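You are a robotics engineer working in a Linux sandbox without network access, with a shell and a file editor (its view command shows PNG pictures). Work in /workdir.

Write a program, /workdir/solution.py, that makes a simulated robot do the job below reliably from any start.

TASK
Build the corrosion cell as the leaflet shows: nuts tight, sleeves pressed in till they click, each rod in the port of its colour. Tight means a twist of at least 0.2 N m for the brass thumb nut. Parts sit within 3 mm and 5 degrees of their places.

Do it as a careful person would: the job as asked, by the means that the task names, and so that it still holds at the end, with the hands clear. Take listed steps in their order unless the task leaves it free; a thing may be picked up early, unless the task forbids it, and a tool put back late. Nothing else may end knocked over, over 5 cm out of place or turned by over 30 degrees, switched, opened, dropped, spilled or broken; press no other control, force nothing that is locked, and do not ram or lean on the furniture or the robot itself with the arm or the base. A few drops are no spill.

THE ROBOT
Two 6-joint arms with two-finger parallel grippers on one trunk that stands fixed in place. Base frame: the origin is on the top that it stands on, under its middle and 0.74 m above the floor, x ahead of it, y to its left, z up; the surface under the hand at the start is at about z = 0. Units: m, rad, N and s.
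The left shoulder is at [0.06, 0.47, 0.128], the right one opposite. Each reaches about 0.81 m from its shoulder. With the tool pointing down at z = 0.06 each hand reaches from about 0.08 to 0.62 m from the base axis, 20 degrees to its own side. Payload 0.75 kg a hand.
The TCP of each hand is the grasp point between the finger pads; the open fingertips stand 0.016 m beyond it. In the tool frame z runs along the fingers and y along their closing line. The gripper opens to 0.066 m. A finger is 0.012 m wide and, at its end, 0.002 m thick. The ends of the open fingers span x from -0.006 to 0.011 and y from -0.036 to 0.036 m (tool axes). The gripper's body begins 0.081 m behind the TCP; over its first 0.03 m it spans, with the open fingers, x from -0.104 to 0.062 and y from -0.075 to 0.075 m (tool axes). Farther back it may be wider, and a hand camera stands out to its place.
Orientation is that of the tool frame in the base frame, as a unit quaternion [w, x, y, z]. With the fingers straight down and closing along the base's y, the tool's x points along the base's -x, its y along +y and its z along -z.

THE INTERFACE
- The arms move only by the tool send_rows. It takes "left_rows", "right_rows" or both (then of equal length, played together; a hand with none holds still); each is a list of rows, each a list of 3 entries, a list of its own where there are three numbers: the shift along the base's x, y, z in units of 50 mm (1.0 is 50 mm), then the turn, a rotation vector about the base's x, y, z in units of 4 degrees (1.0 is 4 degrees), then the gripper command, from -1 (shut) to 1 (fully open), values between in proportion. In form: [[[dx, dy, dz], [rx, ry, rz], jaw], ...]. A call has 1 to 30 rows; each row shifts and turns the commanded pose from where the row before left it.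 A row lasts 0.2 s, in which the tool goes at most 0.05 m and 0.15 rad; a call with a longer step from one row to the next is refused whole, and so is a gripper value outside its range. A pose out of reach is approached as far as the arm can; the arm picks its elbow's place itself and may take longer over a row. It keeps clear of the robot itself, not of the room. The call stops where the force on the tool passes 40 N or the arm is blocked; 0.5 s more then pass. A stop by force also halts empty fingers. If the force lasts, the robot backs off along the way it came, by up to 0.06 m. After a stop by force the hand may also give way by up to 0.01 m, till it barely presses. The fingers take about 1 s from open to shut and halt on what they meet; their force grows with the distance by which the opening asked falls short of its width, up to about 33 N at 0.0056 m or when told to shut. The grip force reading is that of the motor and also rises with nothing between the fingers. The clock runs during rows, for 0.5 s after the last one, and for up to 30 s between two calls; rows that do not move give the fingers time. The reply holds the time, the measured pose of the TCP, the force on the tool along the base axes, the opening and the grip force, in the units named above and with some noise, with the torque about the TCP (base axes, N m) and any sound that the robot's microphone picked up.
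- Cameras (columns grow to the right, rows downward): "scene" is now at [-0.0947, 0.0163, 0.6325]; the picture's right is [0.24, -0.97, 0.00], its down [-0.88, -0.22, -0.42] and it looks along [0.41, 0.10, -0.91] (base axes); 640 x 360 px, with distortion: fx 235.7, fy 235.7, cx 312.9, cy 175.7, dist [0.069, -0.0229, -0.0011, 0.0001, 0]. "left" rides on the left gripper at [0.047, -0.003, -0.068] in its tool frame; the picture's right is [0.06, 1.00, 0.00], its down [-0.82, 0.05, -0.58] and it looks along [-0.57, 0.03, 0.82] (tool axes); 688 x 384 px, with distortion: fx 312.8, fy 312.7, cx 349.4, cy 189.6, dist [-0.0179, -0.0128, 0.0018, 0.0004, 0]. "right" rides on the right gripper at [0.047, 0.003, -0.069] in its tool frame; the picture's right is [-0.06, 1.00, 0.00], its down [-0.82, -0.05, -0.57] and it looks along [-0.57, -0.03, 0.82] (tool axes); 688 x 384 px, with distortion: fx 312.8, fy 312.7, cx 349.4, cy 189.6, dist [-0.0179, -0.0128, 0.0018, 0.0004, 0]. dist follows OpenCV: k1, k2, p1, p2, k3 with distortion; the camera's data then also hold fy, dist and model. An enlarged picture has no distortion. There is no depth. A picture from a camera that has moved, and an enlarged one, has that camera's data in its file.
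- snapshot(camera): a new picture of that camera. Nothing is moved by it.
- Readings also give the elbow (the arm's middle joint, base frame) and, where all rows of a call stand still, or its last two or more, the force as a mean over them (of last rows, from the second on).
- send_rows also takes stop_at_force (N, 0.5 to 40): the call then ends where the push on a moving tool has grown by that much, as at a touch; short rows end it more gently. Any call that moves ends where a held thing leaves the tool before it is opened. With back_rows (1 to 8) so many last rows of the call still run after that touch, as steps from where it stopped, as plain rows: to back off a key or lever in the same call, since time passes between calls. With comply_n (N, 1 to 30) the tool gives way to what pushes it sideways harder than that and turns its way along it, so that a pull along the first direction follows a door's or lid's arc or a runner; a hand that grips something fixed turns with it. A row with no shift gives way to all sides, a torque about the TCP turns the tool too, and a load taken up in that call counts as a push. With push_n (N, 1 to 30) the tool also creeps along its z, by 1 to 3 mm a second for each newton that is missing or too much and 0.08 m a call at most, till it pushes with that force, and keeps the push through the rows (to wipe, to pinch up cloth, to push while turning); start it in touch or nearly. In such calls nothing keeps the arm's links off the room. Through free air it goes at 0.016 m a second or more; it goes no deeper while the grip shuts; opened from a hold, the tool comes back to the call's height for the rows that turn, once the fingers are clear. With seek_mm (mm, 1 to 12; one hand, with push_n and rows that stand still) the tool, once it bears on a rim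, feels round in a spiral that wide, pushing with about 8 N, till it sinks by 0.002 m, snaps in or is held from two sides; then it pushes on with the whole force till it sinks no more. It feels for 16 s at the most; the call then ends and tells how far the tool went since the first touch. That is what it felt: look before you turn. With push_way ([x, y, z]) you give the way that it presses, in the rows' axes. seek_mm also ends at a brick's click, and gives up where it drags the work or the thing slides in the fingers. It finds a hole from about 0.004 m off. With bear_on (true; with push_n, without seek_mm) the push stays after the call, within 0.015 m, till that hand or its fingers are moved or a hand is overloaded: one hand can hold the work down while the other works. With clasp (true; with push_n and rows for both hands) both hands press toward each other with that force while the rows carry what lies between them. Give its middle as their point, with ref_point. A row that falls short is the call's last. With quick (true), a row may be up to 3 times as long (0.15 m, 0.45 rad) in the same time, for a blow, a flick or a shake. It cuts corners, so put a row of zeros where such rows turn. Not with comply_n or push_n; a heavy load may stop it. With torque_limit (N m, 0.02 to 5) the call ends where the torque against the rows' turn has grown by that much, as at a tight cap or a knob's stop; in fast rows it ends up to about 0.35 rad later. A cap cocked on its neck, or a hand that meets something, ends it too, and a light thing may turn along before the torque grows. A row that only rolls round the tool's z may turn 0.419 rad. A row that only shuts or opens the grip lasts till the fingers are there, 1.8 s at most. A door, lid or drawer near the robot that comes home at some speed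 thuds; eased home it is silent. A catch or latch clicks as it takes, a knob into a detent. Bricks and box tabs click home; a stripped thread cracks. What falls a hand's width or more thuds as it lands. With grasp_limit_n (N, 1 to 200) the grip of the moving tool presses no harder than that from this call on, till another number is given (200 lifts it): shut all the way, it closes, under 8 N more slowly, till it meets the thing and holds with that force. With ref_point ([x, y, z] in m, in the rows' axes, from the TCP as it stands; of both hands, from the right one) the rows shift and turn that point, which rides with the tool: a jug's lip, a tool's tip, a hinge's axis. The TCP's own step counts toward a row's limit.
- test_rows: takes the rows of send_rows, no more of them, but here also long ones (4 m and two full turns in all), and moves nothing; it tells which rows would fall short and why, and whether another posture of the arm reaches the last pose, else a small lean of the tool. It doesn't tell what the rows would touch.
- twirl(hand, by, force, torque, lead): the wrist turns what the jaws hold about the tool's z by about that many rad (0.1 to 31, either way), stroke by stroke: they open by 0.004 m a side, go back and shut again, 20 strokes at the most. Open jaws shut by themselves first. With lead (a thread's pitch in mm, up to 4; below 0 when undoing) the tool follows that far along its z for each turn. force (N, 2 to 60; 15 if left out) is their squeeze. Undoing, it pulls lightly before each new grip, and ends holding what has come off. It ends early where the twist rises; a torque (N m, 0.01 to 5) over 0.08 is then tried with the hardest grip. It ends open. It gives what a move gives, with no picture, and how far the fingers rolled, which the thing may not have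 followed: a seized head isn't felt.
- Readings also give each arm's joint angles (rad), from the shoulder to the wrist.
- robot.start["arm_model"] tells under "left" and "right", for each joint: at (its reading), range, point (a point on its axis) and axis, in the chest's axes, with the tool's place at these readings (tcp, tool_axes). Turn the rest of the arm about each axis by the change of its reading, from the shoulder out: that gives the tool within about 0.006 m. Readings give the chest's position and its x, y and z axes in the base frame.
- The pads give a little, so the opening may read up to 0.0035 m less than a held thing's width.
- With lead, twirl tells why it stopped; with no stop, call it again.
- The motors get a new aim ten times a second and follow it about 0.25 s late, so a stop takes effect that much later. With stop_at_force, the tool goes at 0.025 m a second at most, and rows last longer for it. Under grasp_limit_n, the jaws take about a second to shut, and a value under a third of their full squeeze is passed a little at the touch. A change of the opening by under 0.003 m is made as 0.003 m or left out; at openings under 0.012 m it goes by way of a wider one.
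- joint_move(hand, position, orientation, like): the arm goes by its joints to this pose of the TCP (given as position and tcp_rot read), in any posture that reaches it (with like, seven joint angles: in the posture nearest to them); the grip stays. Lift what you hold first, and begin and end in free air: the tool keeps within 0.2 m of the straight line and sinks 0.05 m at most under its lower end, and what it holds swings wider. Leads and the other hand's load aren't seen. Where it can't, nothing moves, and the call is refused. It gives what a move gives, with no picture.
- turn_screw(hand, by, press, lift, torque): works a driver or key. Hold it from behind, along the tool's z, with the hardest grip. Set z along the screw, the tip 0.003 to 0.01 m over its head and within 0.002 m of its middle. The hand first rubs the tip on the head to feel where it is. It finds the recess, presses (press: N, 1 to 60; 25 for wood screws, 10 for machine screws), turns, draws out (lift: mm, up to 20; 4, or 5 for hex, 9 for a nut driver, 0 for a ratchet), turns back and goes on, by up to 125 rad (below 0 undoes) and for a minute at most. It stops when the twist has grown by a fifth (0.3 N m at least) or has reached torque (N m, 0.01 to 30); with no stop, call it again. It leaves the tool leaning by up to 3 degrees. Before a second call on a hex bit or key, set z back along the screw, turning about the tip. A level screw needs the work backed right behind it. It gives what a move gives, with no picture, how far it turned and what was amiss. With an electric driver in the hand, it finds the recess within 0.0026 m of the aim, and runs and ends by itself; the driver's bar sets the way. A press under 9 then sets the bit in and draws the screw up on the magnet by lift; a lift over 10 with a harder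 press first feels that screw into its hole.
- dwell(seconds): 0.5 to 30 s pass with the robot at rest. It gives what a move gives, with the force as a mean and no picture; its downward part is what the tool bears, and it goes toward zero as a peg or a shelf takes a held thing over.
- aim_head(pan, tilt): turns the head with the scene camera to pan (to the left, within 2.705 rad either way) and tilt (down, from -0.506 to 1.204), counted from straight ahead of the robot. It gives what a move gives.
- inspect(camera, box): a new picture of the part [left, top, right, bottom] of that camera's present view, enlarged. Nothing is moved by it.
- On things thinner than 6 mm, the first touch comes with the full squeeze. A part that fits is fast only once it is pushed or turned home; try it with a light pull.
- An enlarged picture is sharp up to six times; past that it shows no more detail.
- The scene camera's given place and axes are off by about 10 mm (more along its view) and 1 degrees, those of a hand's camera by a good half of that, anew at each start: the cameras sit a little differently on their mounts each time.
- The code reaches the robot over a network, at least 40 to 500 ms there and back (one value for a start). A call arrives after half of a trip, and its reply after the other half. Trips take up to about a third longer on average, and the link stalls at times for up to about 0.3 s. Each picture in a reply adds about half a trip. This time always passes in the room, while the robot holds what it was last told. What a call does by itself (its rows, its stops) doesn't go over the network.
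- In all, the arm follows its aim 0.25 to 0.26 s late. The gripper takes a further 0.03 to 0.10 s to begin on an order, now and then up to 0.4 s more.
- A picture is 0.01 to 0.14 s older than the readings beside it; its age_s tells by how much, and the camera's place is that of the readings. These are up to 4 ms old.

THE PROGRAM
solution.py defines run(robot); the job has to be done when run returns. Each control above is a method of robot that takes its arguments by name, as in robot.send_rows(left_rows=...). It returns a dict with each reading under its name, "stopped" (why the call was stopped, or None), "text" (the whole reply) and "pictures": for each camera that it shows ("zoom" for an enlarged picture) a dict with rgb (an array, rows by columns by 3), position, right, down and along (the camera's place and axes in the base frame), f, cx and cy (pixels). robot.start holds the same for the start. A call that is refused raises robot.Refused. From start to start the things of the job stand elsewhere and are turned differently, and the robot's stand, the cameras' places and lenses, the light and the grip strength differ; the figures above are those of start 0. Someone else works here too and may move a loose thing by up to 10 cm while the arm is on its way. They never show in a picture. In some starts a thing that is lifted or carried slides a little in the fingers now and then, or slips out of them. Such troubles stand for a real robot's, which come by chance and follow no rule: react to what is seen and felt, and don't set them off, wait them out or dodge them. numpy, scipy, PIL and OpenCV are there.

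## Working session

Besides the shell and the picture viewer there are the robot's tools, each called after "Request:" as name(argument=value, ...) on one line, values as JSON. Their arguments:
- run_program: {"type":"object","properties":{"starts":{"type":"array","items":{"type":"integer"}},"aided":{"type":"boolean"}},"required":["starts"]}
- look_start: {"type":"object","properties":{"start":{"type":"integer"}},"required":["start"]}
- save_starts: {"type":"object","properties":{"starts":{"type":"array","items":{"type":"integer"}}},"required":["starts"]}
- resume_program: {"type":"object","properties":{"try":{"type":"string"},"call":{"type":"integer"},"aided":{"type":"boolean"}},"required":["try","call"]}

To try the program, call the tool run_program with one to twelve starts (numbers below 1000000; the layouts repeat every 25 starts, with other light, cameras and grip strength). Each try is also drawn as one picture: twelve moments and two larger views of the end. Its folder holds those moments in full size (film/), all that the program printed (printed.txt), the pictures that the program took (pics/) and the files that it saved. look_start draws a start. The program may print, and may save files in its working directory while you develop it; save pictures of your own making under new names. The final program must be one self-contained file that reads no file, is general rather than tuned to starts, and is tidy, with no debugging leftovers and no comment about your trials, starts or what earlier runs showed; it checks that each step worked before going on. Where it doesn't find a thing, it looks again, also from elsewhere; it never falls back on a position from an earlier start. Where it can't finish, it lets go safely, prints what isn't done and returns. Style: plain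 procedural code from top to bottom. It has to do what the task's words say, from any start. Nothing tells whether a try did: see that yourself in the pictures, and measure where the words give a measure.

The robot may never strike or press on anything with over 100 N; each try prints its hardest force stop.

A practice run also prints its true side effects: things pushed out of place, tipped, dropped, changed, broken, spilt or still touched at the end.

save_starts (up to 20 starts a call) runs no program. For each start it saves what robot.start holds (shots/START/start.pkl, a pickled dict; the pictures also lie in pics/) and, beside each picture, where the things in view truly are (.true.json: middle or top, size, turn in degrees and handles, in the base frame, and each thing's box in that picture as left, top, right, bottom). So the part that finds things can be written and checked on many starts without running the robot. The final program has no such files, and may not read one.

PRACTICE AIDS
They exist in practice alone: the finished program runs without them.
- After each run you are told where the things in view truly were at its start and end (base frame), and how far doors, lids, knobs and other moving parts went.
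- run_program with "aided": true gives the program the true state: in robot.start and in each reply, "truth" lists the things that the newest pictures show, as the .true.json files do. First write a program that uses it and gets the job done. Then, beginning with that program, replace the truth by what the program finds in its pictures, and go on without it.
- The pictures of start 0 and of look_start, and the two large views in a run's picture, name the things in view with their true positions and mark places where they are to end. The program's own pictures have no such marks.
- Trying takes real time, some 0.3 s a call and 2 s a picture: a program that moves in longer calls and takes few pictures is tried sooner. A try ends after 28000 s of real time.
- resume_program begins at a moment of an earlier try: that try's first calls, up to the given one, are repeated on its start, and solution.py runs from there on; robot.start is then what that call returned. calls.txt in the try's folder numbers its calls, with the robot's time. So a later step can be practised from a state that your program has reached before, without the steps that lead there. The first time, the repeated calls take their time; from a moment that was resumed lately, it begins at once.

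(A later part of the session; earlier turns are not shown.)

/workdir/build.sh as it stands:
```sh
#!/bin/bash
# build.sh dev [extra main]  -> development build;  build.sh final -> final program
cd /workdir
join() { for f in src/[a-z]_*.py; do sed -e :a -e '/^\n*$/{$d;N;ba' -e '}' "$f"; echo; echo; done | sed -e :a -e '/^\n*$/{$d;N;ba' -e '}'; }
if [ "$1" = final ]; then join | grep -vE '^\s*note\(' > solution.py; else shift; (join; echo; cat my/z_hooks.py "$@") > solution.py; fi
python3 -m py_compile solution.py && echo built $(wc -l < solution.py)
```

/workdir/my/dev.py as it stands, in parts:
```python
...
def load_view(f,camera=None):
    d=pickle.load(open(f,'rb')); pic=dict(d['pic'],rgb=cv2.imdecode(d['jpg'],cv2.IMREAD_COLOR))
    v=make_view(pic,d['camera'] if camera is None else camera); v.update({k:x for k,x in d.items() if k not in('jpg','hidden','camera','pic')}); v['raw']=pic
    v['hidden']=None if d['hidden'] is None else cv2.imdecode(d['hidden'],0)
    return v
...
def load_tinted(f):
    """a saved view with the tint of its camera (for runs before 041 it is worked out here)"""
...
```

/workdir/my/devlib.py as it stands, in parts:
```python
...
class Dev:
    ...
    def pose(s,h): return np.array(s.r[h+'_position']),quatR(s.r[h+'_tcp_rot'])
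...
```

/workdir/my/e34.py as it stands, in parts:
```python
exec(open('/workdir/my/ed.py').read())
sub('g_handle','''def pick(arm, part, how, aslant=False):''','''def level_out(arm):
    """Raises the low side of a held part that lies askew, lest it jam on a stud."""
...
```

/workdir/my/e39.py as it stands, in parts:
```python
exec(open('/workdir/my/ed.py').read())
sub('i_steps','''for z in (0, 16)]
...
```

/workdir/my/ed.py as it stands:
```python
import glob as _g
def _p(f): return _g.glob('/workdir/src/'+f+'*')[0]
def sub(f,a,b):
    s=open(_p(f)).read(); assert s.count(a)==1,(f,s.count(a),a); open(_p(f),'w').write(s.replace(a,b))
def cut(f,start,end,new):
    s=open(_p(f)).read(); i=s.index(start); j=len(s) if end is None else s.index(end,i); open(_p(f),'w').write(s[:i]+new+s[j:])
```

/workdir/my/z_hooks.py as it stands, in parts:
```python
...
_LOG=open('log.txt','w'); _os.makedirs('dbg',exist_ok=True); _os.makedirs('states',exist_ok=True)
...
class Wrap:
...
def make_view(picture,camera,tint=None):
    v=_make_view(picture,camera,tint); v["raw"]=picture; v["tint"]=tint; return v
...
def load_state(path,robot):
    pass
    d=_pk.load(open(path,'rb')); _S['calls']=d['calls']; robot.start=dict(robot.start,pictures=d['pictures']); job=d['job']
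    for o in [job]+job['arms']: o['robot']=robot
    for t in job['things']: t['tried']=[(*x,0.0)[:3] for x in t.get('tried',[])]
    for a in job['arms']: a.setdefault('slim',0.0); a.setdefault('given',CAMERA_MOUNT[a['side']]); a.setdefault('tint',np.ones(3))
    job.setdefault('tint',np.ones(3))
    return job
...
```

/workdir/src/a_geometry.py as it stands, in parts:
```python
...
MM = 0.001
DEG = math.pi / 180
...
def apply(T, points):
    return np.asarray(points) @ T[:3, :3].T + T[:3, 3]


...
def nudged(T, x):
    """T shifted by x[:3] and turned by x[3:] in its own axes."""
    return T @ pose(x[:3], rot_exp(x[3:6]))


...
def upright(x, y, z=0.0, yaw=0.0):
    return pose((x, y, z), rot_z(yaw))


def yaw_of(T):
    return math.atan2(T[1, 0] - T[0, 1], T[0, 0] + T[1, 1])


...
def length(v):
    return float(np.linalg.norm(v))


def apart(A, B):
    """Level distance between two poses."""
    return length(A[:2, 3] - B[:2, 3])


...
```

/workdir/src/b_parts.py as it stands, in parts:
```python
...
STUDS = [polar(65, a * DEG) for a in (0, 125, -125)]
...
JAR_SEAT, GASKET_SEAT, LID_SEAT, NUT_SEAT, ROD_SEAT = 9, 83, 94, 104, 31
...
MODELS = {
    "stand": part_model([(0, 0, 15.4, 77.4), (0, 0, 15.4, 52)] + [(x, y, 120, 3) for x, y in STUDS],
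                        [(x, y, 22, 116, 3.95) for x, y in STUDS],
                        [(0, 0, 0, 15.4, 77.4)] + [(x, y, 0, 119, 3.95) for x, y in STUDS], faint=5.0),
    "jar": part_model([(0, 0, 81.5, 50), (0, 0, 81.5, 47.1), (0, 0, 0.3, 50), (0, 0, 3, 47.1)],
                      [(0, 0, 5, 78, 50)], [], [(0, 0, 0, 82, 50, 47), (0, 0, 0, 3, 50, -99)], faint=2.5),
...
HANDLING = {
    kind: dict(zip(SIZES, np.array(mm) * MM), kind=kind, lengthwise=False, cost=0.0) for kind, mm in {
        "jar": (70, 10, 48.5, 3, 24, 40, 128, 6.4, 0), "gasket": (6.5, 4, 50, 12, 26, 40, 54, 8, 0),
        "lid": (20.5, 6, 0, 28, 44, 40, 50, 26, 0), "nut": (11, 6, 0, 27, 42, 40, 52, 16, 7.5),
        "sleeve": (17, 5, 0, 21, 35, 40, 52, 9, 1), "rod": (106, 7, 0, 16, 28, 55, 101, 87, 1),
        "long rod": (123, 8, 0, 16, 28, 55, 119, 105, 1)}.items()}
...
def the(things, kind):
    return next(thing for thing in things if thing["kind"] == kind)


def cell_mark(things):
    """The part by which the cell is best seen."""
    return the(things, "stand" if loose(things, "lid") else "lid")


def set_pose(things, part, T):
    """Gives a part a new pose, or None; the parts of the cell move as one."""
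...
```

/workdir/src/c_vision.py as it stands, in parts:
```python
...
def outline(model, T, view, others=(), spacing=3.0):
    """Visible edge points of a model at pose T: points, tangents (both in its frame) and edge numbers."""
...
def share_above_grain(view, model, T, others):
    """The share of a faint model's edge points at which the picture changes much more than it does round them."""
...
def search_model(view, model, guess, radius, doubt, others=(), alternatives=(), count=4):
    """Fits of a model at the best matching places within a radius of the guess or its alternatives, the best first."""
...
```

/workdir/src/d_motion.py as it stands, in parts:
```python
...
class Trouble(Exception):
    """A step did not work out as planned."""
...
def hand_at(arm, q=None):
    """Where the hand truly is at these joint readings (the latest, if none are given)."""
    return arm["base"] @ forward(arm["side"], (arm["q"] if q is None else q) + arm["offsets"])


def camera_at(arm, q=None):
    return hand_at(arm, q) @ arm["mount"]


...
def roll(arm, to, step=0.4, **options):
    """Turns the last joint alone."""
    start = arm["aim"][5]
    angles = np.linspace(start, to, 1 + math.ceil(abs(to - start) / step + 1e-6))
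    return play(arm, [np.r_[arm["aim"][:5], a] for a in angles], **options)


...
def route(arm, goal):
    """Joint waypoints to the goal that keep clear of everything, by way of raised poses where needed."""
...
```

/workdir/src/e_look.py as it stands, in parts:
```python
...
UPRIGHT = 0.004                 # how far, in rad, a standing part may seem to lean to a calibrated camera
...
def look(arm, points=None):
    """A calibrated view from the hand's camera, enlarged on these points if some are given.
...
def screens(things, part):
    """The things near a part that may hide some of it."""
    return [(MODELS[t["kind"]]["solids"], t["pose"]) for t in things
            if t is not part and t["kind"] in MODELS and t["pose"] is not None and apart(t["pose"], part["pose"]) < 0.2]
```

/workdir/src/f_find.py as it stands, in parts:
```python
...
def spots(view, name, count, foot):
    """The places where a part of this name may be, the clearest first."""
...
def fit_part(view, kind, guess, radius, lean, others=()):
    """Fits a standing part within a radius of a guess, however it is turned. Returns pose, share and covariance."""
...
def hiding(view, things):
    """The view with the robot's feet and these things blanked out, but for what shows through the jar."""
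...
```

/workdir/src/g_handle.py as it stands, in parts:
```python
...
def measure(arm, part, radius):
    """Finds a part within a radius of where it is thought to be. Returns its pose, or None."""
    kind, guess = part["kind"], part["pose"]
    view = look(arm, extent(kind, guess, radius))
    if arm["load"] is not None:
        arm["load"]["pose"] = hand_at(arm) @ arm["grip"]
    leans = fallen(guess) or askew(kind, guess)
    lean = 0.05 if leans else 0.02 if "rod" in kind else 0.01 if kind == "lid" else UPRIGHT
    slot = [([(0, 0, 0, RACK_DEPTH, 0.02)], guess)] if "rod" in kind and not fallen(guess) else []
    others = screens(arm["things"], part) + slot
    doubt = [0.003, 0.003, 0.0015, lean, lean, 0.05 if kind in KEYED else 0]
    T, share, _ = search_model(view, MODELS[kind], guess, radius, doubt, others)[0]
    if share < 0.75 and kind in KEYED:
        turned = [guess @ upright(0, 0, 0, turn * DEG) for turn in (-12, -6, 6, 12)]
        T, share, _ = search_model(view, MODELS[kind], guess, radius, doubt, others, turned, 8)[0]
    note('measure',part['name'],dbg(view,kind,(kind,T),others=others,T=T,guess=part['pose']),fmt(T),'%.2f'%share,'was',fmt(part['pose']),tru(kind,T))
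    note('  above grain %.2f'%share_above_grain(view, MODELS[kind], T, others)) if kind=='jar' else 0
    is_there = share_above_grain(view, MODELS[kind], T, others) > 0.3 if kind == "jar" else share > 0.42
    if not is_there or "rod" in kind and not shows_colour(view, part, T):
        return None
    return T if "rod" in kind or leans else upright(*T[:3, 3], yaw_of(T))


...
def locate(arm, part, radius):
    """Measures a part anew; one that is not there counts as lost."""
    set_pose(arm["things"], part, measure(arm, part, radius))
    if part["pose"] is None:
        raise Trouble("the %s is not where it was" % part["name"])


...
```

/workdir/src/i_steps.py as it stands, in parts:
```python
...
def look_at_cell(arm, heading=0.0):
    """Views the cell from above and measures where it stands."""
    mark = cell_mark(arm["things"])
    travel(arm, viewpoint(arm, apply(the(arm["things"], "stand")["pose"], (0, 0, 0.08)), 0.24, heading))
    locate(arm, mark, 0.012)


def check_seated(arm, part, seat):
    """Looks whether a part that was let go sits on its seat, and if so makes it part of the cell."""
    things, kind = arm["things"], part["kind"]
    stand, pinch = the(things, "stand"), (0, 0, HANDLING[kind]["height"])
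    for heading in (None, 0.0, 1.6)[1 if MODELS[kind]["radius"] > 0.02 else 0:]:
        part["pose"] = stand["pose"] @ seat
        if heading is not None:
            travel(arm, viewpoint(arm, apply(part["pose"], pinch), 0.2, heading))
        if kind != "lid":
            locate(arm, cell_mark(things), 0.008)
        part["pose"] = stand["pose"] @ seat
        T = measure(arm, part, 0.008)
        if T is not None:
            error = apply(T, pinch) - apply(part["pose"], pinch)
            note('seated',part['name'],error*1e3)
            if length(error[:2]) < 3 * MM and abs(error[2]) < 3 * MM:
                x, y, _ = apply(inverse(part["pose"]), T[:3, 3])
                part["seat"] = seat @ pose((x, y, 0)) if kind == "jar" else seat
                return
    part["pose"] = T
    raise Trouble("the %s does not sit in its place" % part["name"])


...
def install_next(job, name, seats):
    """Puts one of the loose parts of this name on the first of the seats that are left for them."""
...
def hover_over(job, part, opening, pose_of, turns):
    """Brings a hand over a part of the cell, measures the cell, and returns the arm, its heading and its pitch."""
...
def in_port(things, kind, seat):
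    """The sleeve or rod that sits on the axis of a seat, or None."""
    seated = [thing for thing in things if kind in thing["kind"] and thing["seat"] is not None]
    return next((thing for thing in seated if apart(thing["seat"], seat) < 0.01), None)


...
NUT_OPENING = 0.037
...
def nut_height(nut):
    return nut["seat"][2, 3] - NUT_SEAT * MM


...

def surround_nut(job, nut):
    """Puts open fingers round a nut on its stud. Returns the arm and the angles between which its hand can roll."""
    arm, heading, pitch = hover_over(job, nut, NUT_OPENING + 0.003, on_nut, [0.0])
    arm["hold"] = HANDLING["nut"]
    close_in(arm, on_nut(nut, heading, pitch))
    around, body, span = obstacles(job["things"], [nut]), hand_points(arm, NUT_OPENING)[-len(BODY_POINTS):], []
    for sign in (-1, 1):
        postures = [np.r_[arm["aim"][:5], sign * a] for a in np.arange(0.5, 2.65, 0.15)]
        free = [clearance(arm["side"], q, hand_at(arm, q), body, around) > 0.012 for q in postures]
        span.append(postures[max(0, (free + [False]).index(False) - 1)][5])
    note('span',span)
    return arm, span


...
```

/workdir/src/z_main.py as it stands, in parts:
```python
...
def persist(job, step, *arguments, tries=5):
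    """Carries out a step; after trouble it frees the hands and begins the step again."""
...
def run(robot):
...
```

```bash
cd /workdir; cat src/f_find.py; ls runs/074_start124/dbg | sed -n 45,70p | tr '\n' ' '
```

```text
# ---------------------------------------------------------------- finding the parts in a view

BENCH = (-0.04, 0.68, -0.62, 0.64)      # the part of the bench within the arms' reach: least and most x and y
CELL = 2 * MM                           # the pixel of a map of the bench
SURE = {"jar": 0.45, "nut": 0.5}       # the share of a model's edges that has to be met, where it is not 0.7

# Hue and its spread in degrees, least and most saturation, least and most value.
COLOURS = {
    "bench": (139, 9, 0.14, 0.3, 0.5, 1.3), "glass": (140, 22, 0.09, 0.42, 0.45, 1.3),
    "steel": (185, 29, 0.06, 0.3, 0.4, 1.15), "white": (0, 180, 0, 0.135, 0.95, 9), "black": (0, 180, 0, 0.14, 0, 0.62),
    "brass": (48, 22, 0.13, 1, 0.25, 9), "orange": (15, 8, 0.45, 1, 0.5, 9), "red": (3, 9, 0.5, 1, 0.35, 9),
    "yellow": (50, 9, 0.6, 1, 0.5, 9), "green": (131, 14, 0.45, 1, 0.3, 9), "blue": (216, 14, 0.4, 1, 0.3, 9),
    "purple": (268, 20, 0.28, 1, 0.3, 9)}

# How a part looks from above: the colours that it may show, and in mm at which height and between which radii.
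SPOTS = {"stand": (["steel"], 14, 0, 77), "gasket": (["orange"], 8, 43, 57), "lid": (["white"], 10, 48, 78),
         "nut": (["brass", "white"], 10, 5, 13), "sleeve": (["black"], 14, 0, 10),
         **{colour + " rod": ([colour], 8, 0, 9) for colour, _ in PORTS}}


def painted(view, colour):
    """Which pixels have a colour, with the light set such that the green bench looks as usual."""
    if "hsv" not in view:
        few = view["rgb"][::4, ::4].reshape(-1, 3) + 1
        green = few[(abs(few / few[:, 1:2] - BENCH_GREEN).max(1) < 0.06) & (few[:, 1] > 45)]
        bench = np.median(green, axis=0) if len(green) > 200 else 185 * BENCH_GREEN
        view["hsv"] = cv2.cvtColor((view["rgb"] / bench * BENCH_GREEN).astype(np.float32), cv2.COLOR_RGB2HSV)
    hue, spread, s0, s1, v0, v1 = COLOURS[colour]
    h, s, v = cv2.split(view["hsv"])
    match = (abs((h - hue + 180) % 360 - 180) <= spread) & (s >= s0) & (s <= s1) & (v >= v0) & (v <= v1)
    return match.astype(np.float32)


def bench_map(view, layer, z):
    """A layer of the picture laid out on the level plane at height z; zero where that is out of sight."""
    x, y = np.meshgrid(np.arange(*BENCH[:2], CELL), np.arange(*BENCH[2:], CELL))
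    pixels = project(view, np.dstack([x, y, np.full(x.shape, z)]))
    return sample(layer, pixels) * in_sight(view, pixels)


def map_place(score):
    row, column = np.unravel_index(score.argmax(), score.shape)
    return np.array([BENCH[0] + column * CELL, BENCH[2] + row * CELL])


def kernel_axes(reach, yaw=0.0):
    ticks = np.arange(-int(reach / CELL), int(reach / CELL) + 1) * CELL
    x, y = np.meshgrid(ticks, ticks)
    return x * math.cos(yaw) + y * math.sin(yaw), y * math.cos(yaw) - x * math.sin(yaw)


def mean_under(layer, kernel):
    kernel = kernel.astype(np.float32) / np.count_nonzero(kernel)
    return cv2.filter2D(layer, -1, kernel, borderType=cv2.BORDER_CONSTANT)


def colour_score(view, name, foot):
    """A map of how well a part's colour fills its shape and not the ring round it."""
    colours, z, hole, radius = SPOTS[name]
    r = np.hypot(*kernel_axes((1.3 * radius + 10) * MM)) / MM
    body, ring = (r >= hole) & (r <= radius), (r > 1.15 * radius + 4) & (r <= 1.3 * radius + 10)
    seen = bench_map(view, np.ones(view["size"][::-1], np.float32), foot + z * MM)
    layers = [bench_map(view, painted(view, colour), foot + z * MM) for colour in colours]
    return np.max([mean_under(layer, body) / np.maximum(mean_under(seen, body), 0.6)
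                   - mean_under(layer, ring) / np.maximum(mean_under(seen, ring), 0.3) for layer in layers], axis=0)


def glass_score(view):
    """A map of how clearly the bench darkens inside the two rims of a jar."""
    x, y = kernel_axes(0.056)
    rim = (abs(np.hypot(x, y) - 0.05) < 0.0025) / 0.05
    shade, score = np.log(cv2.GaussianBlur(view["rgb"][..., 0], (0, 0), 1) + 10), 0
    for z in (0.001, 0.081):
        level = cv2.GaussianBlur(bench_map(view, shade, z), (0, 0), 0.8)
        dx, dy = (cv2.Sobel(level, cv2.CV_32F, *d) / 8 for d in ((1, 0), (0, 1)))
        glass = cv2.erode(bench_map(view, painted(view, "glass"), z), np.ones((5, 5)))
        weight = glass / np.hypot(np.hypot(dx, dy), 0.012)
        score = score + (mean_under(dx * weight, x * rim) + mean_under(dy * weight, y * rim)) / 2
    return score


def spots(view, name, count, foot):
    """The places where a part of this name may be, the clearest first."""
    score, radius = (glass_score(view), 50) if name == "jar" else (colour_score(view, name, foot), SPOTS[name][3])
    places = []
    while len(places) < count and score.max() > 0.2:
        places.append(map_place(score))
        row, column = np.unravel_index(score.argmax(), score.shape)
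        cv2.circle(score, (int(column), int(row)), int(1.35 * radius * MM / CELL), 0, -1)
    return places


def likely_turns(view, kind, T):
    """How a keyed part may be turned: the lid by the colours of its ports, the stand by its studs."""
    turns = np.arange(120) * 3 * DEG
    poses = [T @ upright(0, 0, 0, turn) for turn in turns]
    if kind == "lid":
        ring = np.array([polar(11, a) + (0,) for a in np.arange(8) * math.pi / 4])
        scores = sum(sample(painted(view, colour), project(view, [apply(P, (port + ring) * MM) for P in poses])).sum(1)
                     for colour, port in PORTS[1:])
        return [turns[np.convolve(np.tile(scores, 3), np.hanning(7), "same")[120:240].argmax()]]
    studs = dict(MODELS[kind], rims=MODELS[kind]["rims"][2:])
    scores = np.array([edge_scores(view, studs, P, np.zeros((1, 3)), 1.5)[0] for P in poses])
    best = turns[scores.argmax()]
    return [best + a * DEG for a in (0, 110, 125, -110, -125)]


def fit_part(view, kind, guess, radius, lean, others=()):
    """Fits a standing part within a radius of a guess, however it is turned. Returns pose, share and covariance."""
    model, keyed = MODELS[kind], kind in KEYED
    doubt = [0.004, 0.004, 0.3 * lean, lean, lean, 0.05 if keyed else 0]
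    fit = search_model(view, plain(kind), guess, radius, doubt, others)[0]
    if not keyed:
        return fit
    fits = [fit_model([view], model, fit[0] @ upright(0, 0, 0, turn), doubt, 0.004, others)
            for turn in likely_turns(view, kind, fit[0])]
    return max(fits, key=lambda fit: fit[1])


def fit_closely(view, kind, T, expected):
    """The best fit of a keyed part near T; where the view leaves its turn in doubt, the expected one wins."""
    turns = [0.0, yaw_of(expected) - yaw_of(T)] + likely_turns(view, kind, T)
    leans = [np.eye(4)] + [pose(R=rot_exp(polar(0.04, a) + (0,))) for a in np.arange(4) * math.pi / 2]
    guesses = [T @ upright(0, 0, 0, turn) @ lean for turn in turns for lean in leans]
    fits = [fit_model([view], MODELS[kind], guess, [0.01, 0.01, 0.008, 0.05, 0.05, 0.08], 0.005) for guess in guesses]
    return max(fits, key=lambda fit: fit[1] + 0.03 * (abs(wrap(yaw_of(fit[0]) - yaw_of(expected))) < 0.3))


def find_parts(view, kind, count, things, foot=0.0):
    """Poses of up to so many parts of one kind that stand where nothing is known to be."""
    model, found = MODELS[kind], []
    taken = [(t["pose"], MODELS[t["kind"]]["radius"]) for t in things if t["kind"] in MODELS and t["pose"] is not None]
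    for place in spots(view, kind, count + (14 if model["radius"] < 0.02 else 3), foot):
        guess = upright(*place, foot)
        others = screens(things, {"pose": guess})
        T, share, _ = fit_part(view, kind, guess, 0.006 + 0.25 * model["radius"], 0.025, others)
        note('  spot',kind,place*1e3,fmt(T),'%.2f'%share)
        middle = on_plane(view, project(view, apply(T, (0, 0, model["middle"]))), foot + model["middle"])[0]
        T = upright(*middle[:2], foot, yaw_of(T))
        if share > SURE.get(kind, 0.7) and all(apart(T, P) > 0.75 * (model["radius"] + radius) for P, radius in taken):
            found.append(T)
            taken.append((T, model["radius"]))
        if len(found) == count:
            break
    return found


def best_placing(score_of, yaws, least):
    scores = [(score.max(), map_place(score), yaw) for yaw in yaws for score in [score_of(yaw)]]
    best, place, yaw = max(scores, key=lambda entry: entry[0])
    note('  placing',place*1e3,yaw/DEG,'%.2f'%best)
    return upright(*place, 0, yaw) if best > least else None


def find_leaflet(view):
    """The middle of the leaflet's lower edge; its x points behind the leaflet."""
    paper, bench = (bench_map(view, painted(view, colour), 0.0) for colour in ("white", "bench"))

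    def score_of(yaw):
        x, y = kernel_axes(0.26, yaw)
        sheet = (x > 0) & (x < 0.03) & (abs(y) < 0.215)
        return mean_under(paper - bench, sheet) - mean_under(paper, (abs(x) < 0.03) & (abs(y) < 0.255) & ~sheet)

    return best_placing(score_of, np.arange(-15, 16) * 2 * DEG, 0.15)


def cap_map(view, colour):
    """Where a rod with a cap of this colour seems to stand in the rack."""
    layer = bench_map(view, painted(view, colour), HANDLING[rod_kind(colour)]["height"] + 0.005)
    return mean_under(layer, np.hypot(*kernel_axes(0.01)) < 0.009)


def find_rack(view):
    """The rack's pose, from its dark body and the row of caps above it."""
    caps = np.max([cap_map(view, colour) for colour in {colour for colour, _ in PORTS}], axis=0)
    dark = bench_map(view, painted(view, "black"), 0.04)

    def score_of(yaw):
        x, y = kernel_axes(0.17, yaw)
        slots = np.min([np.hypot(x, y - slot) for slot in RACK_SLOTS], axis=0) < 0.004
        body, ends = (abs(x) < 0.02) & (abs(y) < 0.138), (abs(x) < 0.02) & (abs(abs(y) - 0.155) < 0.01)
        return mean_under(caps, slots) + mean_under(dark, body) - 0.5 * mean_under(dark, ends)

    return best_placing(score_of, np.arange(-45, 45) * 2 * DEG, 0.7)


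def find_rods(view, rack, rods):
    """Gives those of the rods whose colour shows above a slot of the rack their pose."""
    places = apply(rack, [(0, slot, 0.042 - RACK_DEPTH) for slot in RACK_SLOTS])
    cells = ((places[:, :2] - (BENCH[0], BENCH[2])) / CELL)[None]
    match = np.array([sample(cv2.dilate(cap_map(view, rod["colour"]), np.ones((9, 9))), cells)[0] for rod in rods])
    note('  rods',match.max(1))
    for i, j in zip(*linear_sum_assignment(-match * [[1.0 if rod["pose"] is None else 1.1] for rod in rods])):
        if match[i, j] > 0.3:
            rods[i]["pose"] = pose(places[j])


def tube_points(tubes):
    return [[(*np.add((x, y), polar(radius + MM, a)), z) for a in np.arange(16) * math.pi / 8 for z in (z0, z1)]
            for x, y, z0, z1, radius, _ in tubes]


def hiding(view, things):
    """The view with the robot's feet and these things blanked out, but for what shows through the jar."""
    shapes = tube_points(ROBOT_FEET)
    for thing in things:
        T, kind = thing["pose"], thing["kind"]
        if T is None or kind == "jar":
            continue
        if kind == "leaflet":
            shapes.append(apply(T, [(x, y, z) for x, z in ((0, 0), (0.17, 0.27)) for y in (-0.22, 0.22)]))
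        elif kind == "rack":
            shapes.append(apply(T, lattice(-0.021, 0.021, -0.14, 0.14, 0, 0.043, 1)))
        else:
            shapes += [apply(T, points) for points in tube_points(MODELS[kind]["tubes"])]
    hidden = np.zeros(view["size"][::-1], np.uint8) if view["hidden"] is None else view["hidden"].copy()
    for points in shapes:
        pixels = project(view, points)
        pixels = np.clip(pixels[pixels[:, 0] > -1e4], -4000, 6000)
        if len(pixels) > 2:
            cv2.fillConvexPoly(hidden, cv2.convexHull(pixels.astype(np.int32)), 1)
    return dict(view, hidden=hidden)


def take_stock(things, view, whole=True):
    """Looks in a view, of the whole bench or a part of it, for the things that have no pose; the large ones first."""
    leaflet, rack, mark = the(things, "leaflet"), the(things, "rack"), cell_mark(things)
    if leaflet["pose"] is None:
        leaflet["pose"] = find_leaflet(view)
    for kind in ("lid", "cell", "gasket", "rod", "jar") + (("nut", "sleeve") if whole else ()):
        lost = [thing for thing in ([mark] if kind == "cell" else loose(things, kind)) if thing["pose"] is None]
        if lost and kind == "rod":
            before_leaflet = hiding(view, [thing for thing in things if thing["kind"] in ("stand", "lid")])
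            found = find_rack(before_leaflet) if whole or rack["pose"] is None else None
            rack["pose"] = rack["pose"] if found is None else found
            if rack["pose"] is not None:
                standing = [rod for rod in loose(things, "rod") if rod["pose"] is None or not fallen(rod["pose"])]
                find_rods(before_leaflet, rack["pose"], standing)
        elif lost:
            foot = mark["seat"][2, 3] if kind == "cell" else 0.0
            for thing, T in zip(lost, find_parts(hiding(view, things), lost[0]["kind"], len(lost), things, foot)):
                set_pose(things, thing, T)


# ---------------------------------------------------------------- parts that may have fallen

LEVELS = np.array([0, 15.4, 42, 104]) * MM      # of the bench, the stand's foot, the rack and the lid
LEAST_EVIDENCE, CLEAR_EVIDENCE = 24, 45
LEAST_LEAN = 15 * DEG                           # a nut or sleeve that leans less than this rights itself

# How a part may come to rest: its tilt in degrees, in how many directions, how much that is favoured,
# and the doubt along its own x and z, in mm.
FLAT_LIES = [(0, 1, 1.0, 4, 1), (180, 1, 1.0, 4, 1), (90, 24, 1.0, 1.5, 4)]
PROPPED_LIES = [(25, 8, 0.85, 4, 4), (155, 8, 0.85, 4, 4)]
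PORT_LIES = [(65, 18, 0.85, 4, 4)]
ROD_LIES = [(88, 36, 1.0, 4, 4), (75, 36, 1.0, 4, 4), (100, 36, 1.0, 4, 4), (60, 36, 0.85, 4, 4)]


def askew_places(view, kind, cell):
    """Where to start looking for a large part that may lie on something; the jar does not show on the stand."""
    if kind != "jar":
        return [(*spot, level) for level in (0, 0.04, 0.08, 0.12) for spot in spots(view, kind, 1, level)]
    middles = spots(view, kind, 3, 0.0) + ([] if cell is None else [cell[:2, 3]])
    return [(*middle, 0.01) + step for middle in middles for step in lattice(-1, 1, -1, 1, 0, 0, 1) * 0.016]


def fit_askew(views, kind, places):
    """The pose of a large part that lies near one of these places, however it leans; None if it is not seen."""
    model, tilts = MODELS[kind], ((0, 1), (0.25, 6), (0.6, 10), (0.95, 12), (1.25, 14))[:2 if kind == "jar" else None]
    leans = [rot_exp(polar(tilt, a) + (0,)) for tilt, count in tilts for a in np.arange(count) * 2 * math.pi / count]
    fits = [fit_model(views, plain(kind), pose(place, R), [0.015] * 3 + [0.15, 0.15, 0], 0.015)
            for place in places for R in leans]
    fits = sorted(fits, key=lambda fit: -fit[1])[:40]
    if kind in KEYED:
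        fits = [fit_model(views, model, T @ upright(0, 0, 0, turn), [0.008] * 3 + [0.1] * 3, 0.008)
                for T, _, _ in fits for turn in likely_turns(views[0], kind, T)]
    weights = [np.mean([evidence(view, model, T, ()) for view in views]) for T, _, _ in fits]
    note('  askew fits',sorted(np.round(weights).tolist())[-4:])
    return fits[int(np.argmax(weights))][0] if max(weights, default=-99) > (-40 if kind == "jar" else 30) else None


def ways_to_rest(things, part, place):
    """The lies that a small part may have at a place; it leans only where something can prop it up."""
    if "rod" in part["kind"]:
        return ROD_LIES
    alone = place[2] < 0.004 and distances(place[None] + 0.008 * UP, obstacles(things, [part]))[0] > 0.025
    return FLAT_LIES + ([] if alone else PROPPED_LIES) + (PORT_LIES if place[2] > 0.08 else [])


def place_under(kind, T):
    """The place, on the surface that it rests on, under a small part's head."""
    low = lowest(kind, T)
    level = LEVELS[abs(LEVELS - low).argmin()]
    return np.r_[head_of(kind, T)[:2], level if abs(level - low) < 0.007 else low]


def stray_places(view, part, things):
    """The places, on the bench or on other things, where a patch of a small part's colour shows in a view."""
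    view = hiding(view, [thing for thing in things if thing["kind"] in SMALL + ("leaflet",)])
    places = np.reshape([(*spot, level) for level in LEVELS for spot in spots(view, part["name"], 8, level)], (-1, 3))
    ring = np.array([polar(0.03, a) + (0,) for a in HEADINGS])
    on_bench = lambda place: sample(painted(view, "bench"), project(view, place + ring)[None]).mean() > 0.3
    large = obstacles([thing for thing in things if thing["kind"] not in SMALL])
    return [place for place, gap in zip(places, distances(places + 0.008 * UP, large))
            if gap > -0.002 and (on_bench(place) if place[2] == 0 else gap < 0.014)
            and abs(place[1]) < 0.585 and min(length((place - foot)[:2]) for foot in SHOULDER.values()) > 0.118]


def fit_any_way(view, kind, place, lies, others):
    """Fits a small part that stands or lies near a place. Returns the evidence for it, its pose and its share."""
    model, fits = MODELS[kind], []
    for tilt, count, favour, across, along in lies:
        directions = np.arange(count) * 2 * math.pi / count
        guess, *more = [resting(kind, rot_z(a) @ rot_y(tilt * DEG), place) for a in directions]
        lean = 0.15 if more else 0.02
        doubt = [across * MM, 0.004, along * MM, lean, lean, 0]
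        for T, share, _ in search_model(view, model, guess, 0.014, doubt, others, more, 6):
            afloat = np.clip(100 * (abs(LEVELS - lowest(kind, T)).min() - 2 * MM), 0, 0.4)
            fits.append((evidence(view, model, T, others) * favour * (1 - afloat), T, share))
    note('  any way',[(round(e),round(s,2),round(tilt_of(T)/DEG),round(lowest(kind,T)*1e3)) for e,T,s in sorted(fits,key=lambda f:-f[0])[:5]])
    return max(fits, key=lambda fit: fit[0])
023_scene.jpg 023_scene.pkl 024_scene.jpg 024_scene.pkl 025_afar_jar.jpg 025_afar_jar.pkl 026_search.jpg 026_search.pkl 027_search.jpg 027_search.pkl 028_search.jpg 028_search.pkl 029_search.jpg 029_search.pkl 030_search.jpg 030_search.pkl 031_scene.jpg 031_scene.pkl 032_scene.jpg 032_scene.pkl 033_scene.jpg 033_scene.pkl 034_scene.jpg 034_scene.pkl 035_afar_jar.jpg 035_afar_jar.pkl 
```

```bash
cd /workdir; awk -F'[][|]' '/^\[/{c=$2} c>=105&&c<=146' runs/074_start124/log.txt | grep spot | cut -c1-140; python3 - <<'EOF'
exec(open('/workdir/my/dev.py').read())
d='runs/074_start124/dbg/'
a=cv2.imread(d+'025_afar_jar.jpg'); print(a.shape)
import glob
P=sorted(glob.glob('runs/074_start124/pics/*.png')); print([p.split('/')[-1] for p in P[60:100]])
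cv2.imwrite('my/a.png',cv2.resize(a,None,fx=1400/a.shape[1],fy=1400/a.shape[1],interpolation=cv2.INTER_AREA))
EOF
```

```text
[120|270|785]   spot jar [226.  80.] (224.7 81.5 -0.3 | tilt 0.4 0.1 yaw 0.0) 0.27
[120|270|785]   spot jar [38.  2.] (27.3 -0.7 -1.7 | tilt 0.8 0.9 yaw 0.0) 0.49
[130|270|1345]   spot jar [226.  80.] (211.6 80.0 -0.1 | tilt 0.3 0.0 yaw -0.0) 0.28
[130|270|1345]   spot jar [38. -2.] (26.7 1.4 -2.8 | tilt -0.4 0.1 yaw -0.0) 0.41
[130|270|1345]   spot jar [ 300. -472.] (295.9 -481.2 -1.0 | tilt -0.1 -0.1 yaw -0.0) 0.14
[130|270|1345]   spot jar [ 416. -210.] (414.6 -212.7 -0.3 | tilt -0.2 -0.1 yaw 0.0) 0.27
[140|350|1391]   spot jar [ 524. -518.] (506.2 -518.8 -0.4 | tilt 0.7 -0.2 yaw 0.0) 0.45
[140|350|1391]   spot jar [ 476. -370.] (458.6 -371.5 -1.8 | tilt 0.4 -0.2 yaw -0.0) 0.51
[144|358|1399]   spot jar [392. -70.] (385.5 -50.7 -5.6 | tilt -0.6 -0.1 yaw -0.0) 0.51
[146|363|1404]   spot jar [ 338. -524.] (338.9 -540.9 -0.2 | tilt 0.0 -0.2 yaw -0.0) 0.43
[146|363|1404]   spot jar [ 260. -534.] (267.9 -547.6 2.4 | tilt 0.3 0.0 yaw -0.0) 0.43
[146|363|1404]   spot jar [ 162. -534.] (146.2 -530.8 0.9 | tilt 0.6 0.5 yaw 0.0) 0.47
(1035, 2314, 3)
['1015_right.png', '1017_right.png', '1019_right.png', '1025_zoom.png', '1026_zoom.png', '1028_zoom.png', '102_zoom.png', '1032_zoom.png', '1035_zoom.png', '1038_zoom.png', '1039_zoom.png', '1042_zoom.png', '1045_right.png', '1047_right.png', '1050_zoom.png', '1052_zoom.png', '1056_zoom.png', '1059_zoom.png', '105_zoom.png', '1061_zoom.png', '1065_zoom.png', '1067_right.png', '1069_right.png', '1071_right.png', '1074_zoom.png', '1076_zoom.png', '1079_zoom.png', '107_zoom.png', '1083_zoom.png', '1085_right.png', '1092_zoom.png', '1095_zoom.png', '1098_zoom.png', '1101_zoom.png', '1102_zoom.png', '1106_zoom.png',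 '1108_right.png', '1110_right.png', '1113_zoom.png', '1115_zoom.png']
```

View /workdir/my/a.png

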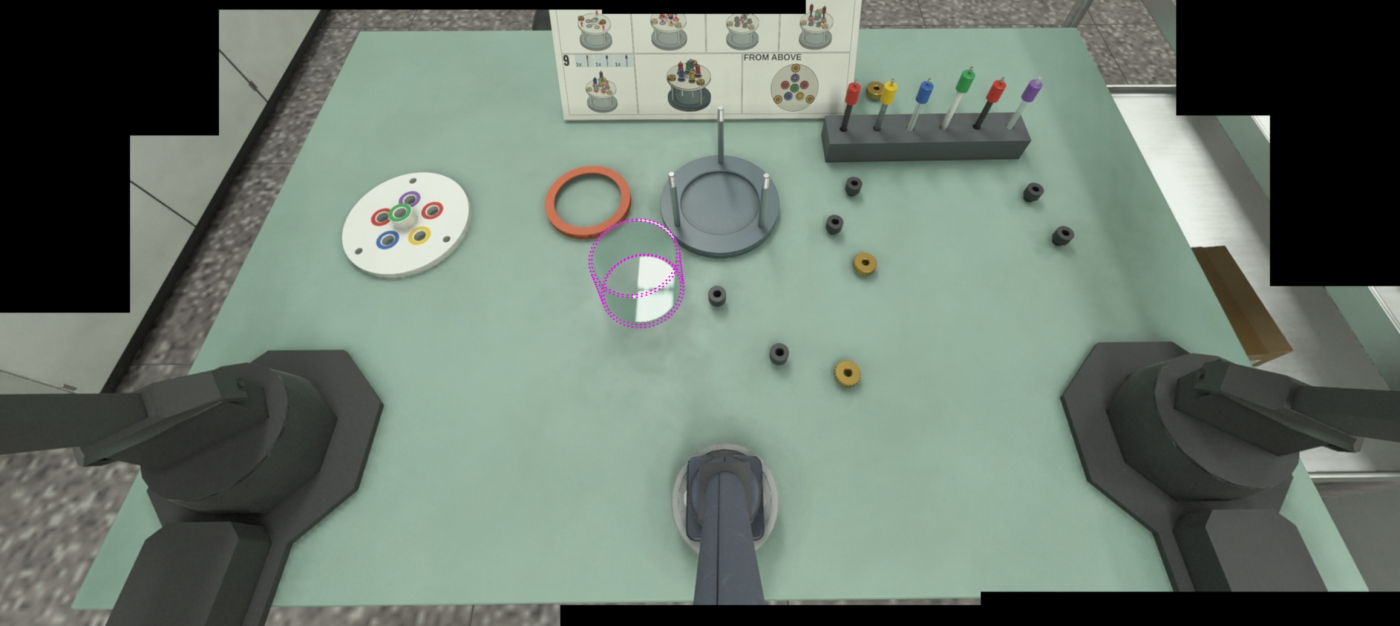

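```bash
cd /workdir; cat my/y11.py; for r in 067_start49 067_start74; do grep -B7 -m1 "TROUBLE the fingers lost" runs/$r/log.txt | cut -c1-200; done
```

```text
def run(robot):
    robot=Wrap(robot)
    job=load_state('/workdir/runs/067_start49/states/764.pkl',robot)
    S=[t for t in job['things'] if t['kind']=='sleeve']
    c=[t for t in S if not t['fast']][0]
    others=sorted([t for t in S if t is not c],key=lambda t:-t['pose'][0,3])
    for s,F in ((c,FIRM_PUSHES),(c,HARD_PUSHES),(others[0],HARD_PUSHES),(others[-1],HARD_PUSHES)):
        persist(job,press_home,s,F,tries=1)
    _LOG.flush(); print(''.join(l[l.index(']')+2:150].rstrip()+'\n' for l in open('log.txt') if '] press' in l or ' > ' in l or 'UPRIGHT' in l))
[313|691|728]    off by 2.2 [  0.     7.79 -12.27   3.07   6.14  -4.7 ]
[314|693|729]    off by -7.9 [ 0.   12.63 -9.2   3.07  6.14 -7.77]
[315|695|730]    off by 2.8 [ 0.   -6.24  0.    0.    3.07  0.  ]
[317|698|732] regrip [-2.42 -0.05  0.81] 0.0272 12.4
[317|698|732]    aside 2.1
[318|702|740]    > send_rows F [-2.4, 3.8, -0.5] w 0.0 | stopped in row 12 (left hand): the held thing left the tool; the commanded pose is now the measured one
[318|702|740] turned 4.04 of 5.20 {} lag 0.0 torque -0.01 [-2.4  3.8 -0.5] [12.48 11.28  2.28]
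[318|702|740] TROUBLE the fingers lost a nut File "solution.py", line 2438, in turn_nut
[277|537|572]    aside 1.4
[278|541|579] turned 5.19 of 5.20 {} lag 13.6 torque -0.02 [-3.7  2.6 -0.5] [-1.98  2.83  2.64]
[278|541|579]    aside 0.8
[281|547|584] regrip [-2.1   1.95  3.65] 0.0269 12.1
[281|547|584]    aside 0.5
[282|552|593]    > send_rows F [-1.1, 2.3, 2.4] w 0.009 | stopped in row 15 (left hand): the held thing left the tool; the commanded pose is now the measured one
[282|552|593] turned 5.19 of 5.20 {} lag 0.0 torque -0.01 [-1.1  2.3  2.4] [7.   7.9  8.01]
[282|552|593] TROUBLE the fingers lost a nut File "solution.py", line 2438, in turn_nut
```

```bash
cd /workdir; cat > my/t_nutthere.py <<'EOF'
exec(open('/workdir/my/dev.py').read())
import re
from multiprocessing import Pool
def note(*a): pass
def one(run):
    L=open(run+'/log.txt').read(); out=[]
    for m in re.finditer(r"\[(\d+)\|[^\n]*STEP (run_down|snug_down|tighten)[^\n]*\n[^\n]*UPRIGHT nut (\w+)[^\n]*\n(?:[^\n]*route[^\n]*\n)*[^\n]*measure lid #(\d+)",L):
        job=pickle.load(open(f'{run}/states/{m.group(1)}.pkl','rb'))['job']; things=job['things']
        v=load_tinted('%s/dbg/%03d_lid.pkl'%(run,int(m.group(4)))); set_pose(things,the(things,'lid'),upright(*v['T'][:3,3],yaw_of(v['T'])))
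        arm=[a for a in job['arms'] if a['side']==m.group(3)][0]; tip=apply(hand_at(arm,v['q']),(0,0,0.05))
        nut=min((t for t in things if t['kind']=='nut'),key=lambda t:length(t['pose'][:3,3]-tip))
        T,share,_=search_model(v,MODELS['nut'],nut['pose'],0.004,[0.003,0.003,0.0015,UPRIGHT,UPRIGHT,0],screens(things,nut))[0]
        out.append((share,run[-12:],m.group(2),m.group(4),(T-nut['pose'])[:3,3]*1e3))
    return out
R=sum(Pool(8).map(one,sorted(glob.glob('/workdir/runs/074_start*')+glob.glob('/workdir/runs/065_start*')+glob.glob('/workdir/runs/059_start*'))),[])
R.sort(key=lambda r:r[0]); print(len(R))
for r in R[:26]: print('%.2f'%r[0],*r[1:])
print(np.percentile([r[0] for r in R],[10,25,50]))
EOF
nproc; time OMP_NUM_THREADS=1 python3 my/t_nutthere.py
```

```text
2
329
0.14 074_start299 run_down 85 [-2.32  1.28 -0.1 ]
0.15 074_start299 run_down 79 [ 2.93 -1.52  0.35]
0.15 074_start299 run_down 78 [-1.84  4.01 -0.04]
0.15 074_start299 run_down 83 [-2.46 -4.08 -0.02]
0.16 074_start299 run_down 80 [-2.3  -3.91  0.01]
0.17 074_start299 run_down 81 [ 2.53 -1.53 -0.07]
0.18 074_start299 run_down 84 [-2.64 -4.02 -0.04]
0.19 074_start299 run_down 86 [-3.01 -4.16 -0.12]
0.19 074_start299 run_down 82 [-2.49 -3.94 -0.05]
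0.45 065_start261 tighten 85 [-0.53  0.35  1.04]
0.47 /074_start70 tighten 71 [-0.85  0.71  0.91]
0.48 065_start263 tighten 73 [0.41 1.42 0.25]
0.48 065_start266 tighten 73 [-0.84  0.47  0.77]
0.49 059_start256 tighten 74 [-0.67  0.66  1.02]
0.49 059_start253 snug_down 71 [0.14 0.79 0.18]
0.50 059_start255 tighten 76 [ 0.07 -0.2   0.65]
0.50 065_start266 run_down 67 [-0.38  0.74  0.48]
0.50 074_start286 snug_down 93 [-0.92  0.63  0.25]
0.51 074_start149 snug_down 83 [-0.14  0.92  0.44]
0.51 059_start253 tighten 74 [-0.53  1.22  0.45]
0.51 059_start257 tighten 79 [-0.67  0.4   1.36]
0.51 065_start259 snug_down 70 [0.97 1.04 0.18]
0.51 074_start121 snug_down 100 [-0.93  0.74 -0.15]
0.51 065_start259 run_down 67 [0.37 0.87 0.41]
0.52 065_start261 run_down 79 [0.38 0.19 0.05]
0.52 074_start149 run_down 80 [-0.27  0.28  0.18]
[0.53 0.61 0.72]
real	0m31.685s
user	0m58.204s
sys	0m1.410s
```

```bash
cd /workdir; grep -h -A0 "measure lid" runs/0{57,58,59,65,74}_start*/log.txt | awk '{for(i=1;i<=NF;i++) if($i=="was"){s=$(i-1); y=$(i-2); gsub(/\)/,"",y); y0=$NF; gsub(/\)/,"",y0); d=y-y0; if(d>180)d-=360; if(d<-180)d+=360; print s, d}}' | python3 -c "
import sys,numpy as np
A=np.array([[float(x) for x in l.split()] for l in sys.stdin]); print(len(A))
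for lo,hi in ((0,.42),(.42,.6),(.6,.75),(.75,.85),(.85,1.01)):
    B=A[(A[:,0]>=lo)&(A[:,0]<hi)]; print(lo,hi,len(B),'yaw jumps >3:',(abs(B[:,1])>3).sum(), np.round(sorted(abs(B[:,1]))[-8:],1))
"; for f in runs/0{57,58,59,65,74}_start*/log.txt; do awk -v f=$f '/measure lid/{for(i=1;i<=NF;i++) if($i=="was"){s=$(i-1); y=$(i-2); gsub(/\)/,"",y); y0=$NF; gsub(/\)/,"",y0); d=y-y0; if(d>180)d-=360; if(d<-180)d+=360; if((s<0.75||d>4||d<-4) && f!~/124/) print f,$1,$4,s,d,st}} /STEP/{st=$3 $4 $5}' $f; done | cut -c6-
```

```text
2489
0 0.42 8 yaw jumps >3: 3 [ 0.   0.   0.   0.   0.  11.  11.7 12.2]
0.42 0.6 1 yaw jumps >3: 0 [0.]
0.6 0.75 4 yaw jumps >3: 3 [ 0.  6. 12. 12.]
0.75 0.85 5 yaw jumps >3: 0 [0.1 0.1 0.1 0.1 0.6]
0.85 1.01 2471 yaw jumps >3: 0 [1.2 1.2 1.2 1.2 1.3 1.5 1.6 1.9]
058_start235/log.txt [137|306|584] #32 0.05 -12.2 install_next['lid']
065_start276/log.txt [129|230|443] #32 0.20 -11.7 install_next['lid']
074_start123/log.txt [136|273|768] #32 0.18 11 install_next['lid']
```

```bash
cd /workdir; cat > my/e40.py <<'EOF'
exec(open('/workdir/my/ed.py').read())
# the lid's turn
sub('g_handle','''        T, share, _ = search_model(view, MODELS[kind], guess, radius, doubt, others, turned, 8)[0]
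''','''        P, better, _ = search_model(view, MODELS[kind], guess, radius, doubt, others, turned, 8)[0]
        T, share = (P, better) if better > share + 0.12 else (T, share)
''')
sub('e_look','''def cell_mark(things):''','''def in_view(arm, part):
    """Whether the hand's camera has enough of a part before it to measure it."""
    view = make_view(arm["robot"].start["pictures"][arm["side"]], camera_at(arm))
    return len(outline(MODELS[part["kind"]], part["pose"], view, screens(arm["things"], part))[0]) >= 25


def cell_mark(things):''')
sub('i_steps','''    if kind == "lid":
        look_at_cell(arm)
''','''    if kind == "lid" or part["tried"]:
        look_at_cell(arm)
''')
sub('i_steps','''    if kind != "lid":
        locate(arm, cell_mark(things), 0.012)
''','''    if kind != "lid" and in_view(arm, cell_mark(things)):
        locate(arm, cell_mark(things), 0.012)
''')
sub('i_steps','''        if kind != "lid":
            locate(arm, cell_mark(things), 0.008)
''','''        if kind != "lid" and in_view(arm, cell_mark(things)):
            locate(arm, cell_mark(things), 0.008)
''')
# the nuts
sub('i_steps','''    """The sleeve or rod that sits on the axis of a seat, or None."""''','''    """The part of a kind that sits on the axis of a seat, or None."""''')
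sub('i_steps','''def surround_nut(job, nut):
    """Puts open fingers round a nut on its stud. Returns the arm and the angles between which its hand can roll."""
    arm, heading, pitch = hover_over(job, nut, NUT_OPENING + 0.003, on_nut, [0.0])
    arm["hold"] = HANDLING["nut"]
''','''def check_on_stud(arm, nut):
    """A nut that is not yet well down its thread can come off."""
    doubt = [0.003, 0.003, 0.0015, UPRIGHT, UPRIGHT, 0]
    share = search_model(look(arm), MODELS["nut"], nut["pose"], 0.004, doubt, screens(arm["things"], nut))[0][1]
    note('on stud %.2f'%share)
    if share < 0.3:
        nut["pose"] = nut["seat"] = None
        raise Trouble("a nut has come off its stud")


def surround_nut(job, nut):
    """Puts open fingers round a nut on its stud. Returns the arm and the angles between which its hand can roll.

    A stretched arm gives way only sideways, so its fingers have to close about that way or they roll off the nut.
    """
    if nut["seat"] is None:
        seats = [pose(np.array((x, y, NUT_SEAT)) * MM) for x, y in STUDS]
        install_next(job, "nut", [seat for seat in seats if in_port(job["things"], "nut", seat) is None])
    arm, heading, pitch = hover_over(job, nut, NUT_OPENING + 0.003, on_nut, [0.0])
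    if nut_height(nut) > 3 * MM:
        check_on_stud(arm, nut)
    arm["hold"] = HANDLING["nut"]
''')
sub('i_steps','''for a in np.arange(0.5, 2.65, 0.15)]''','''for a in np.arange(0.5, 2.65 if pitch < 4 * DEG else 1, 0.15)]''')
EOF
python3 my/e40.py
cat > my/y12.py <<'EOF'
def run(robot):
    robot=Wrap(robot)
    job=load_state('/workdir/runs/074_start299/states/334.pkl',robot)
    nut=max((t for t in job['things'] if t['kind']=='nut'),key=lambda t:t['pose'][0,3])
    try:
        persist(job,run_down,nut,tries=3)
    finally:
        _LOG.flush(); print(''.join(l[l.index(']')+2:130].rstrip()+'\n' for l in open('log.txt') if any(w in l for w in ('turned','TROUBLE','on stud','UPRIGHT',' > '))))
EOF
./build.sh dev my/y12.py
cat > my/t_jar2.py <<'EOF'
exec(open('/workdir/my/dev.py').read())
import re
def note(*a): pass
R=[]
for run in sorted(sum([glob.glob('/workdir/runs/%s_start*'%r) for r in ('074','065','059','058')],[])):
    L=open(run+'/log.txt').read()
    m=re.search(r"\[(\d+)\|[^\n]*STEP (make_room|install_next \['jar'\])",L); job=pickle.load(open(f'{run}/states/{m.group(1)}.pkl','rb'))['job']
    n=re.findall(r'scene view #(\d+)',L[:m.start()])[-1]; cases=[(n,the(job['things'],'jar')['pose'],True)]
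    if run.endswith('074_start124'): cases+=[(k,pose((0.258,0.09,0)),False) for k in (23,24,31,32,33,34,42,51,59)]
    for n,J,first in cases:
        v=load_view('%s/dbg/%03d_scene.pkl'%(run,int(n)))
        if first:
            p=json.load(open(run+'/pics/000_scene.json'))
            m2=re.findall(r'eye \[(.*?)\]',L)[-1]; v['camera']=nudged(v['camera'],np.array(m2.split(),float)/1e3)
        things=[t for t in job['things'] if t['kind'] not in ('jar','nut','sleeve')]; v=hiding(v,things)
        for k,place in enumerate(spots(v,'jar',4,0.0)):
            g=upright(*place,0); others=screens(things,{'pose':g}); row=[]
            for reach in (0.0185,0.045):
                T,share,_=fit_part(v,'jar',g,reach,0.025,others); row+=[apart(T,J)*1e3,share,share_above_grain(v,MODELS['jar'],T,others)]
            print(run[-12:],n,k,np.round(place*1e3),'%.0f %.2f %.2f | %.0f %.2f %.2f'%tuple(row),flush=True)
EOF
(OMP_NUM_THREADS=1 nice python3 my/t_jar2.py > my/t_jar2.out 2>&1 &)
```

```text
built 2689
Traceback (most recent call last):
  File "/workdir/my/e40.py", line 7, in <module>
    sub('e_look','''def cell_mark(things):''','''def in_view(arm, part):
    ~~~^^^^^^^^^^^^^^^^^^^^^^^^^^^^^^^^^^^^^^^^^^^^^^^^^^^^^^^^^^^^^^^^^
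        """Whether the hand's camera has enough of a part before it to measure it."""
        ^^^^^^^^^^^^^^^^^^^^^^^^^^^^^^^^^^^^^^^^^^^^^^^^^^^^^^^^^^^^^^^^^^^^^^^^^^^^^
    ...<3 lines>...
    
    
    def cell_mark(things):''')
    ^^^^^^^^^^^^^^^^^^^^^^^^^^
  File "<string>", line 4, in sub
AssertionError: ('e_look', 0, 'def cell_mark(things):')
```

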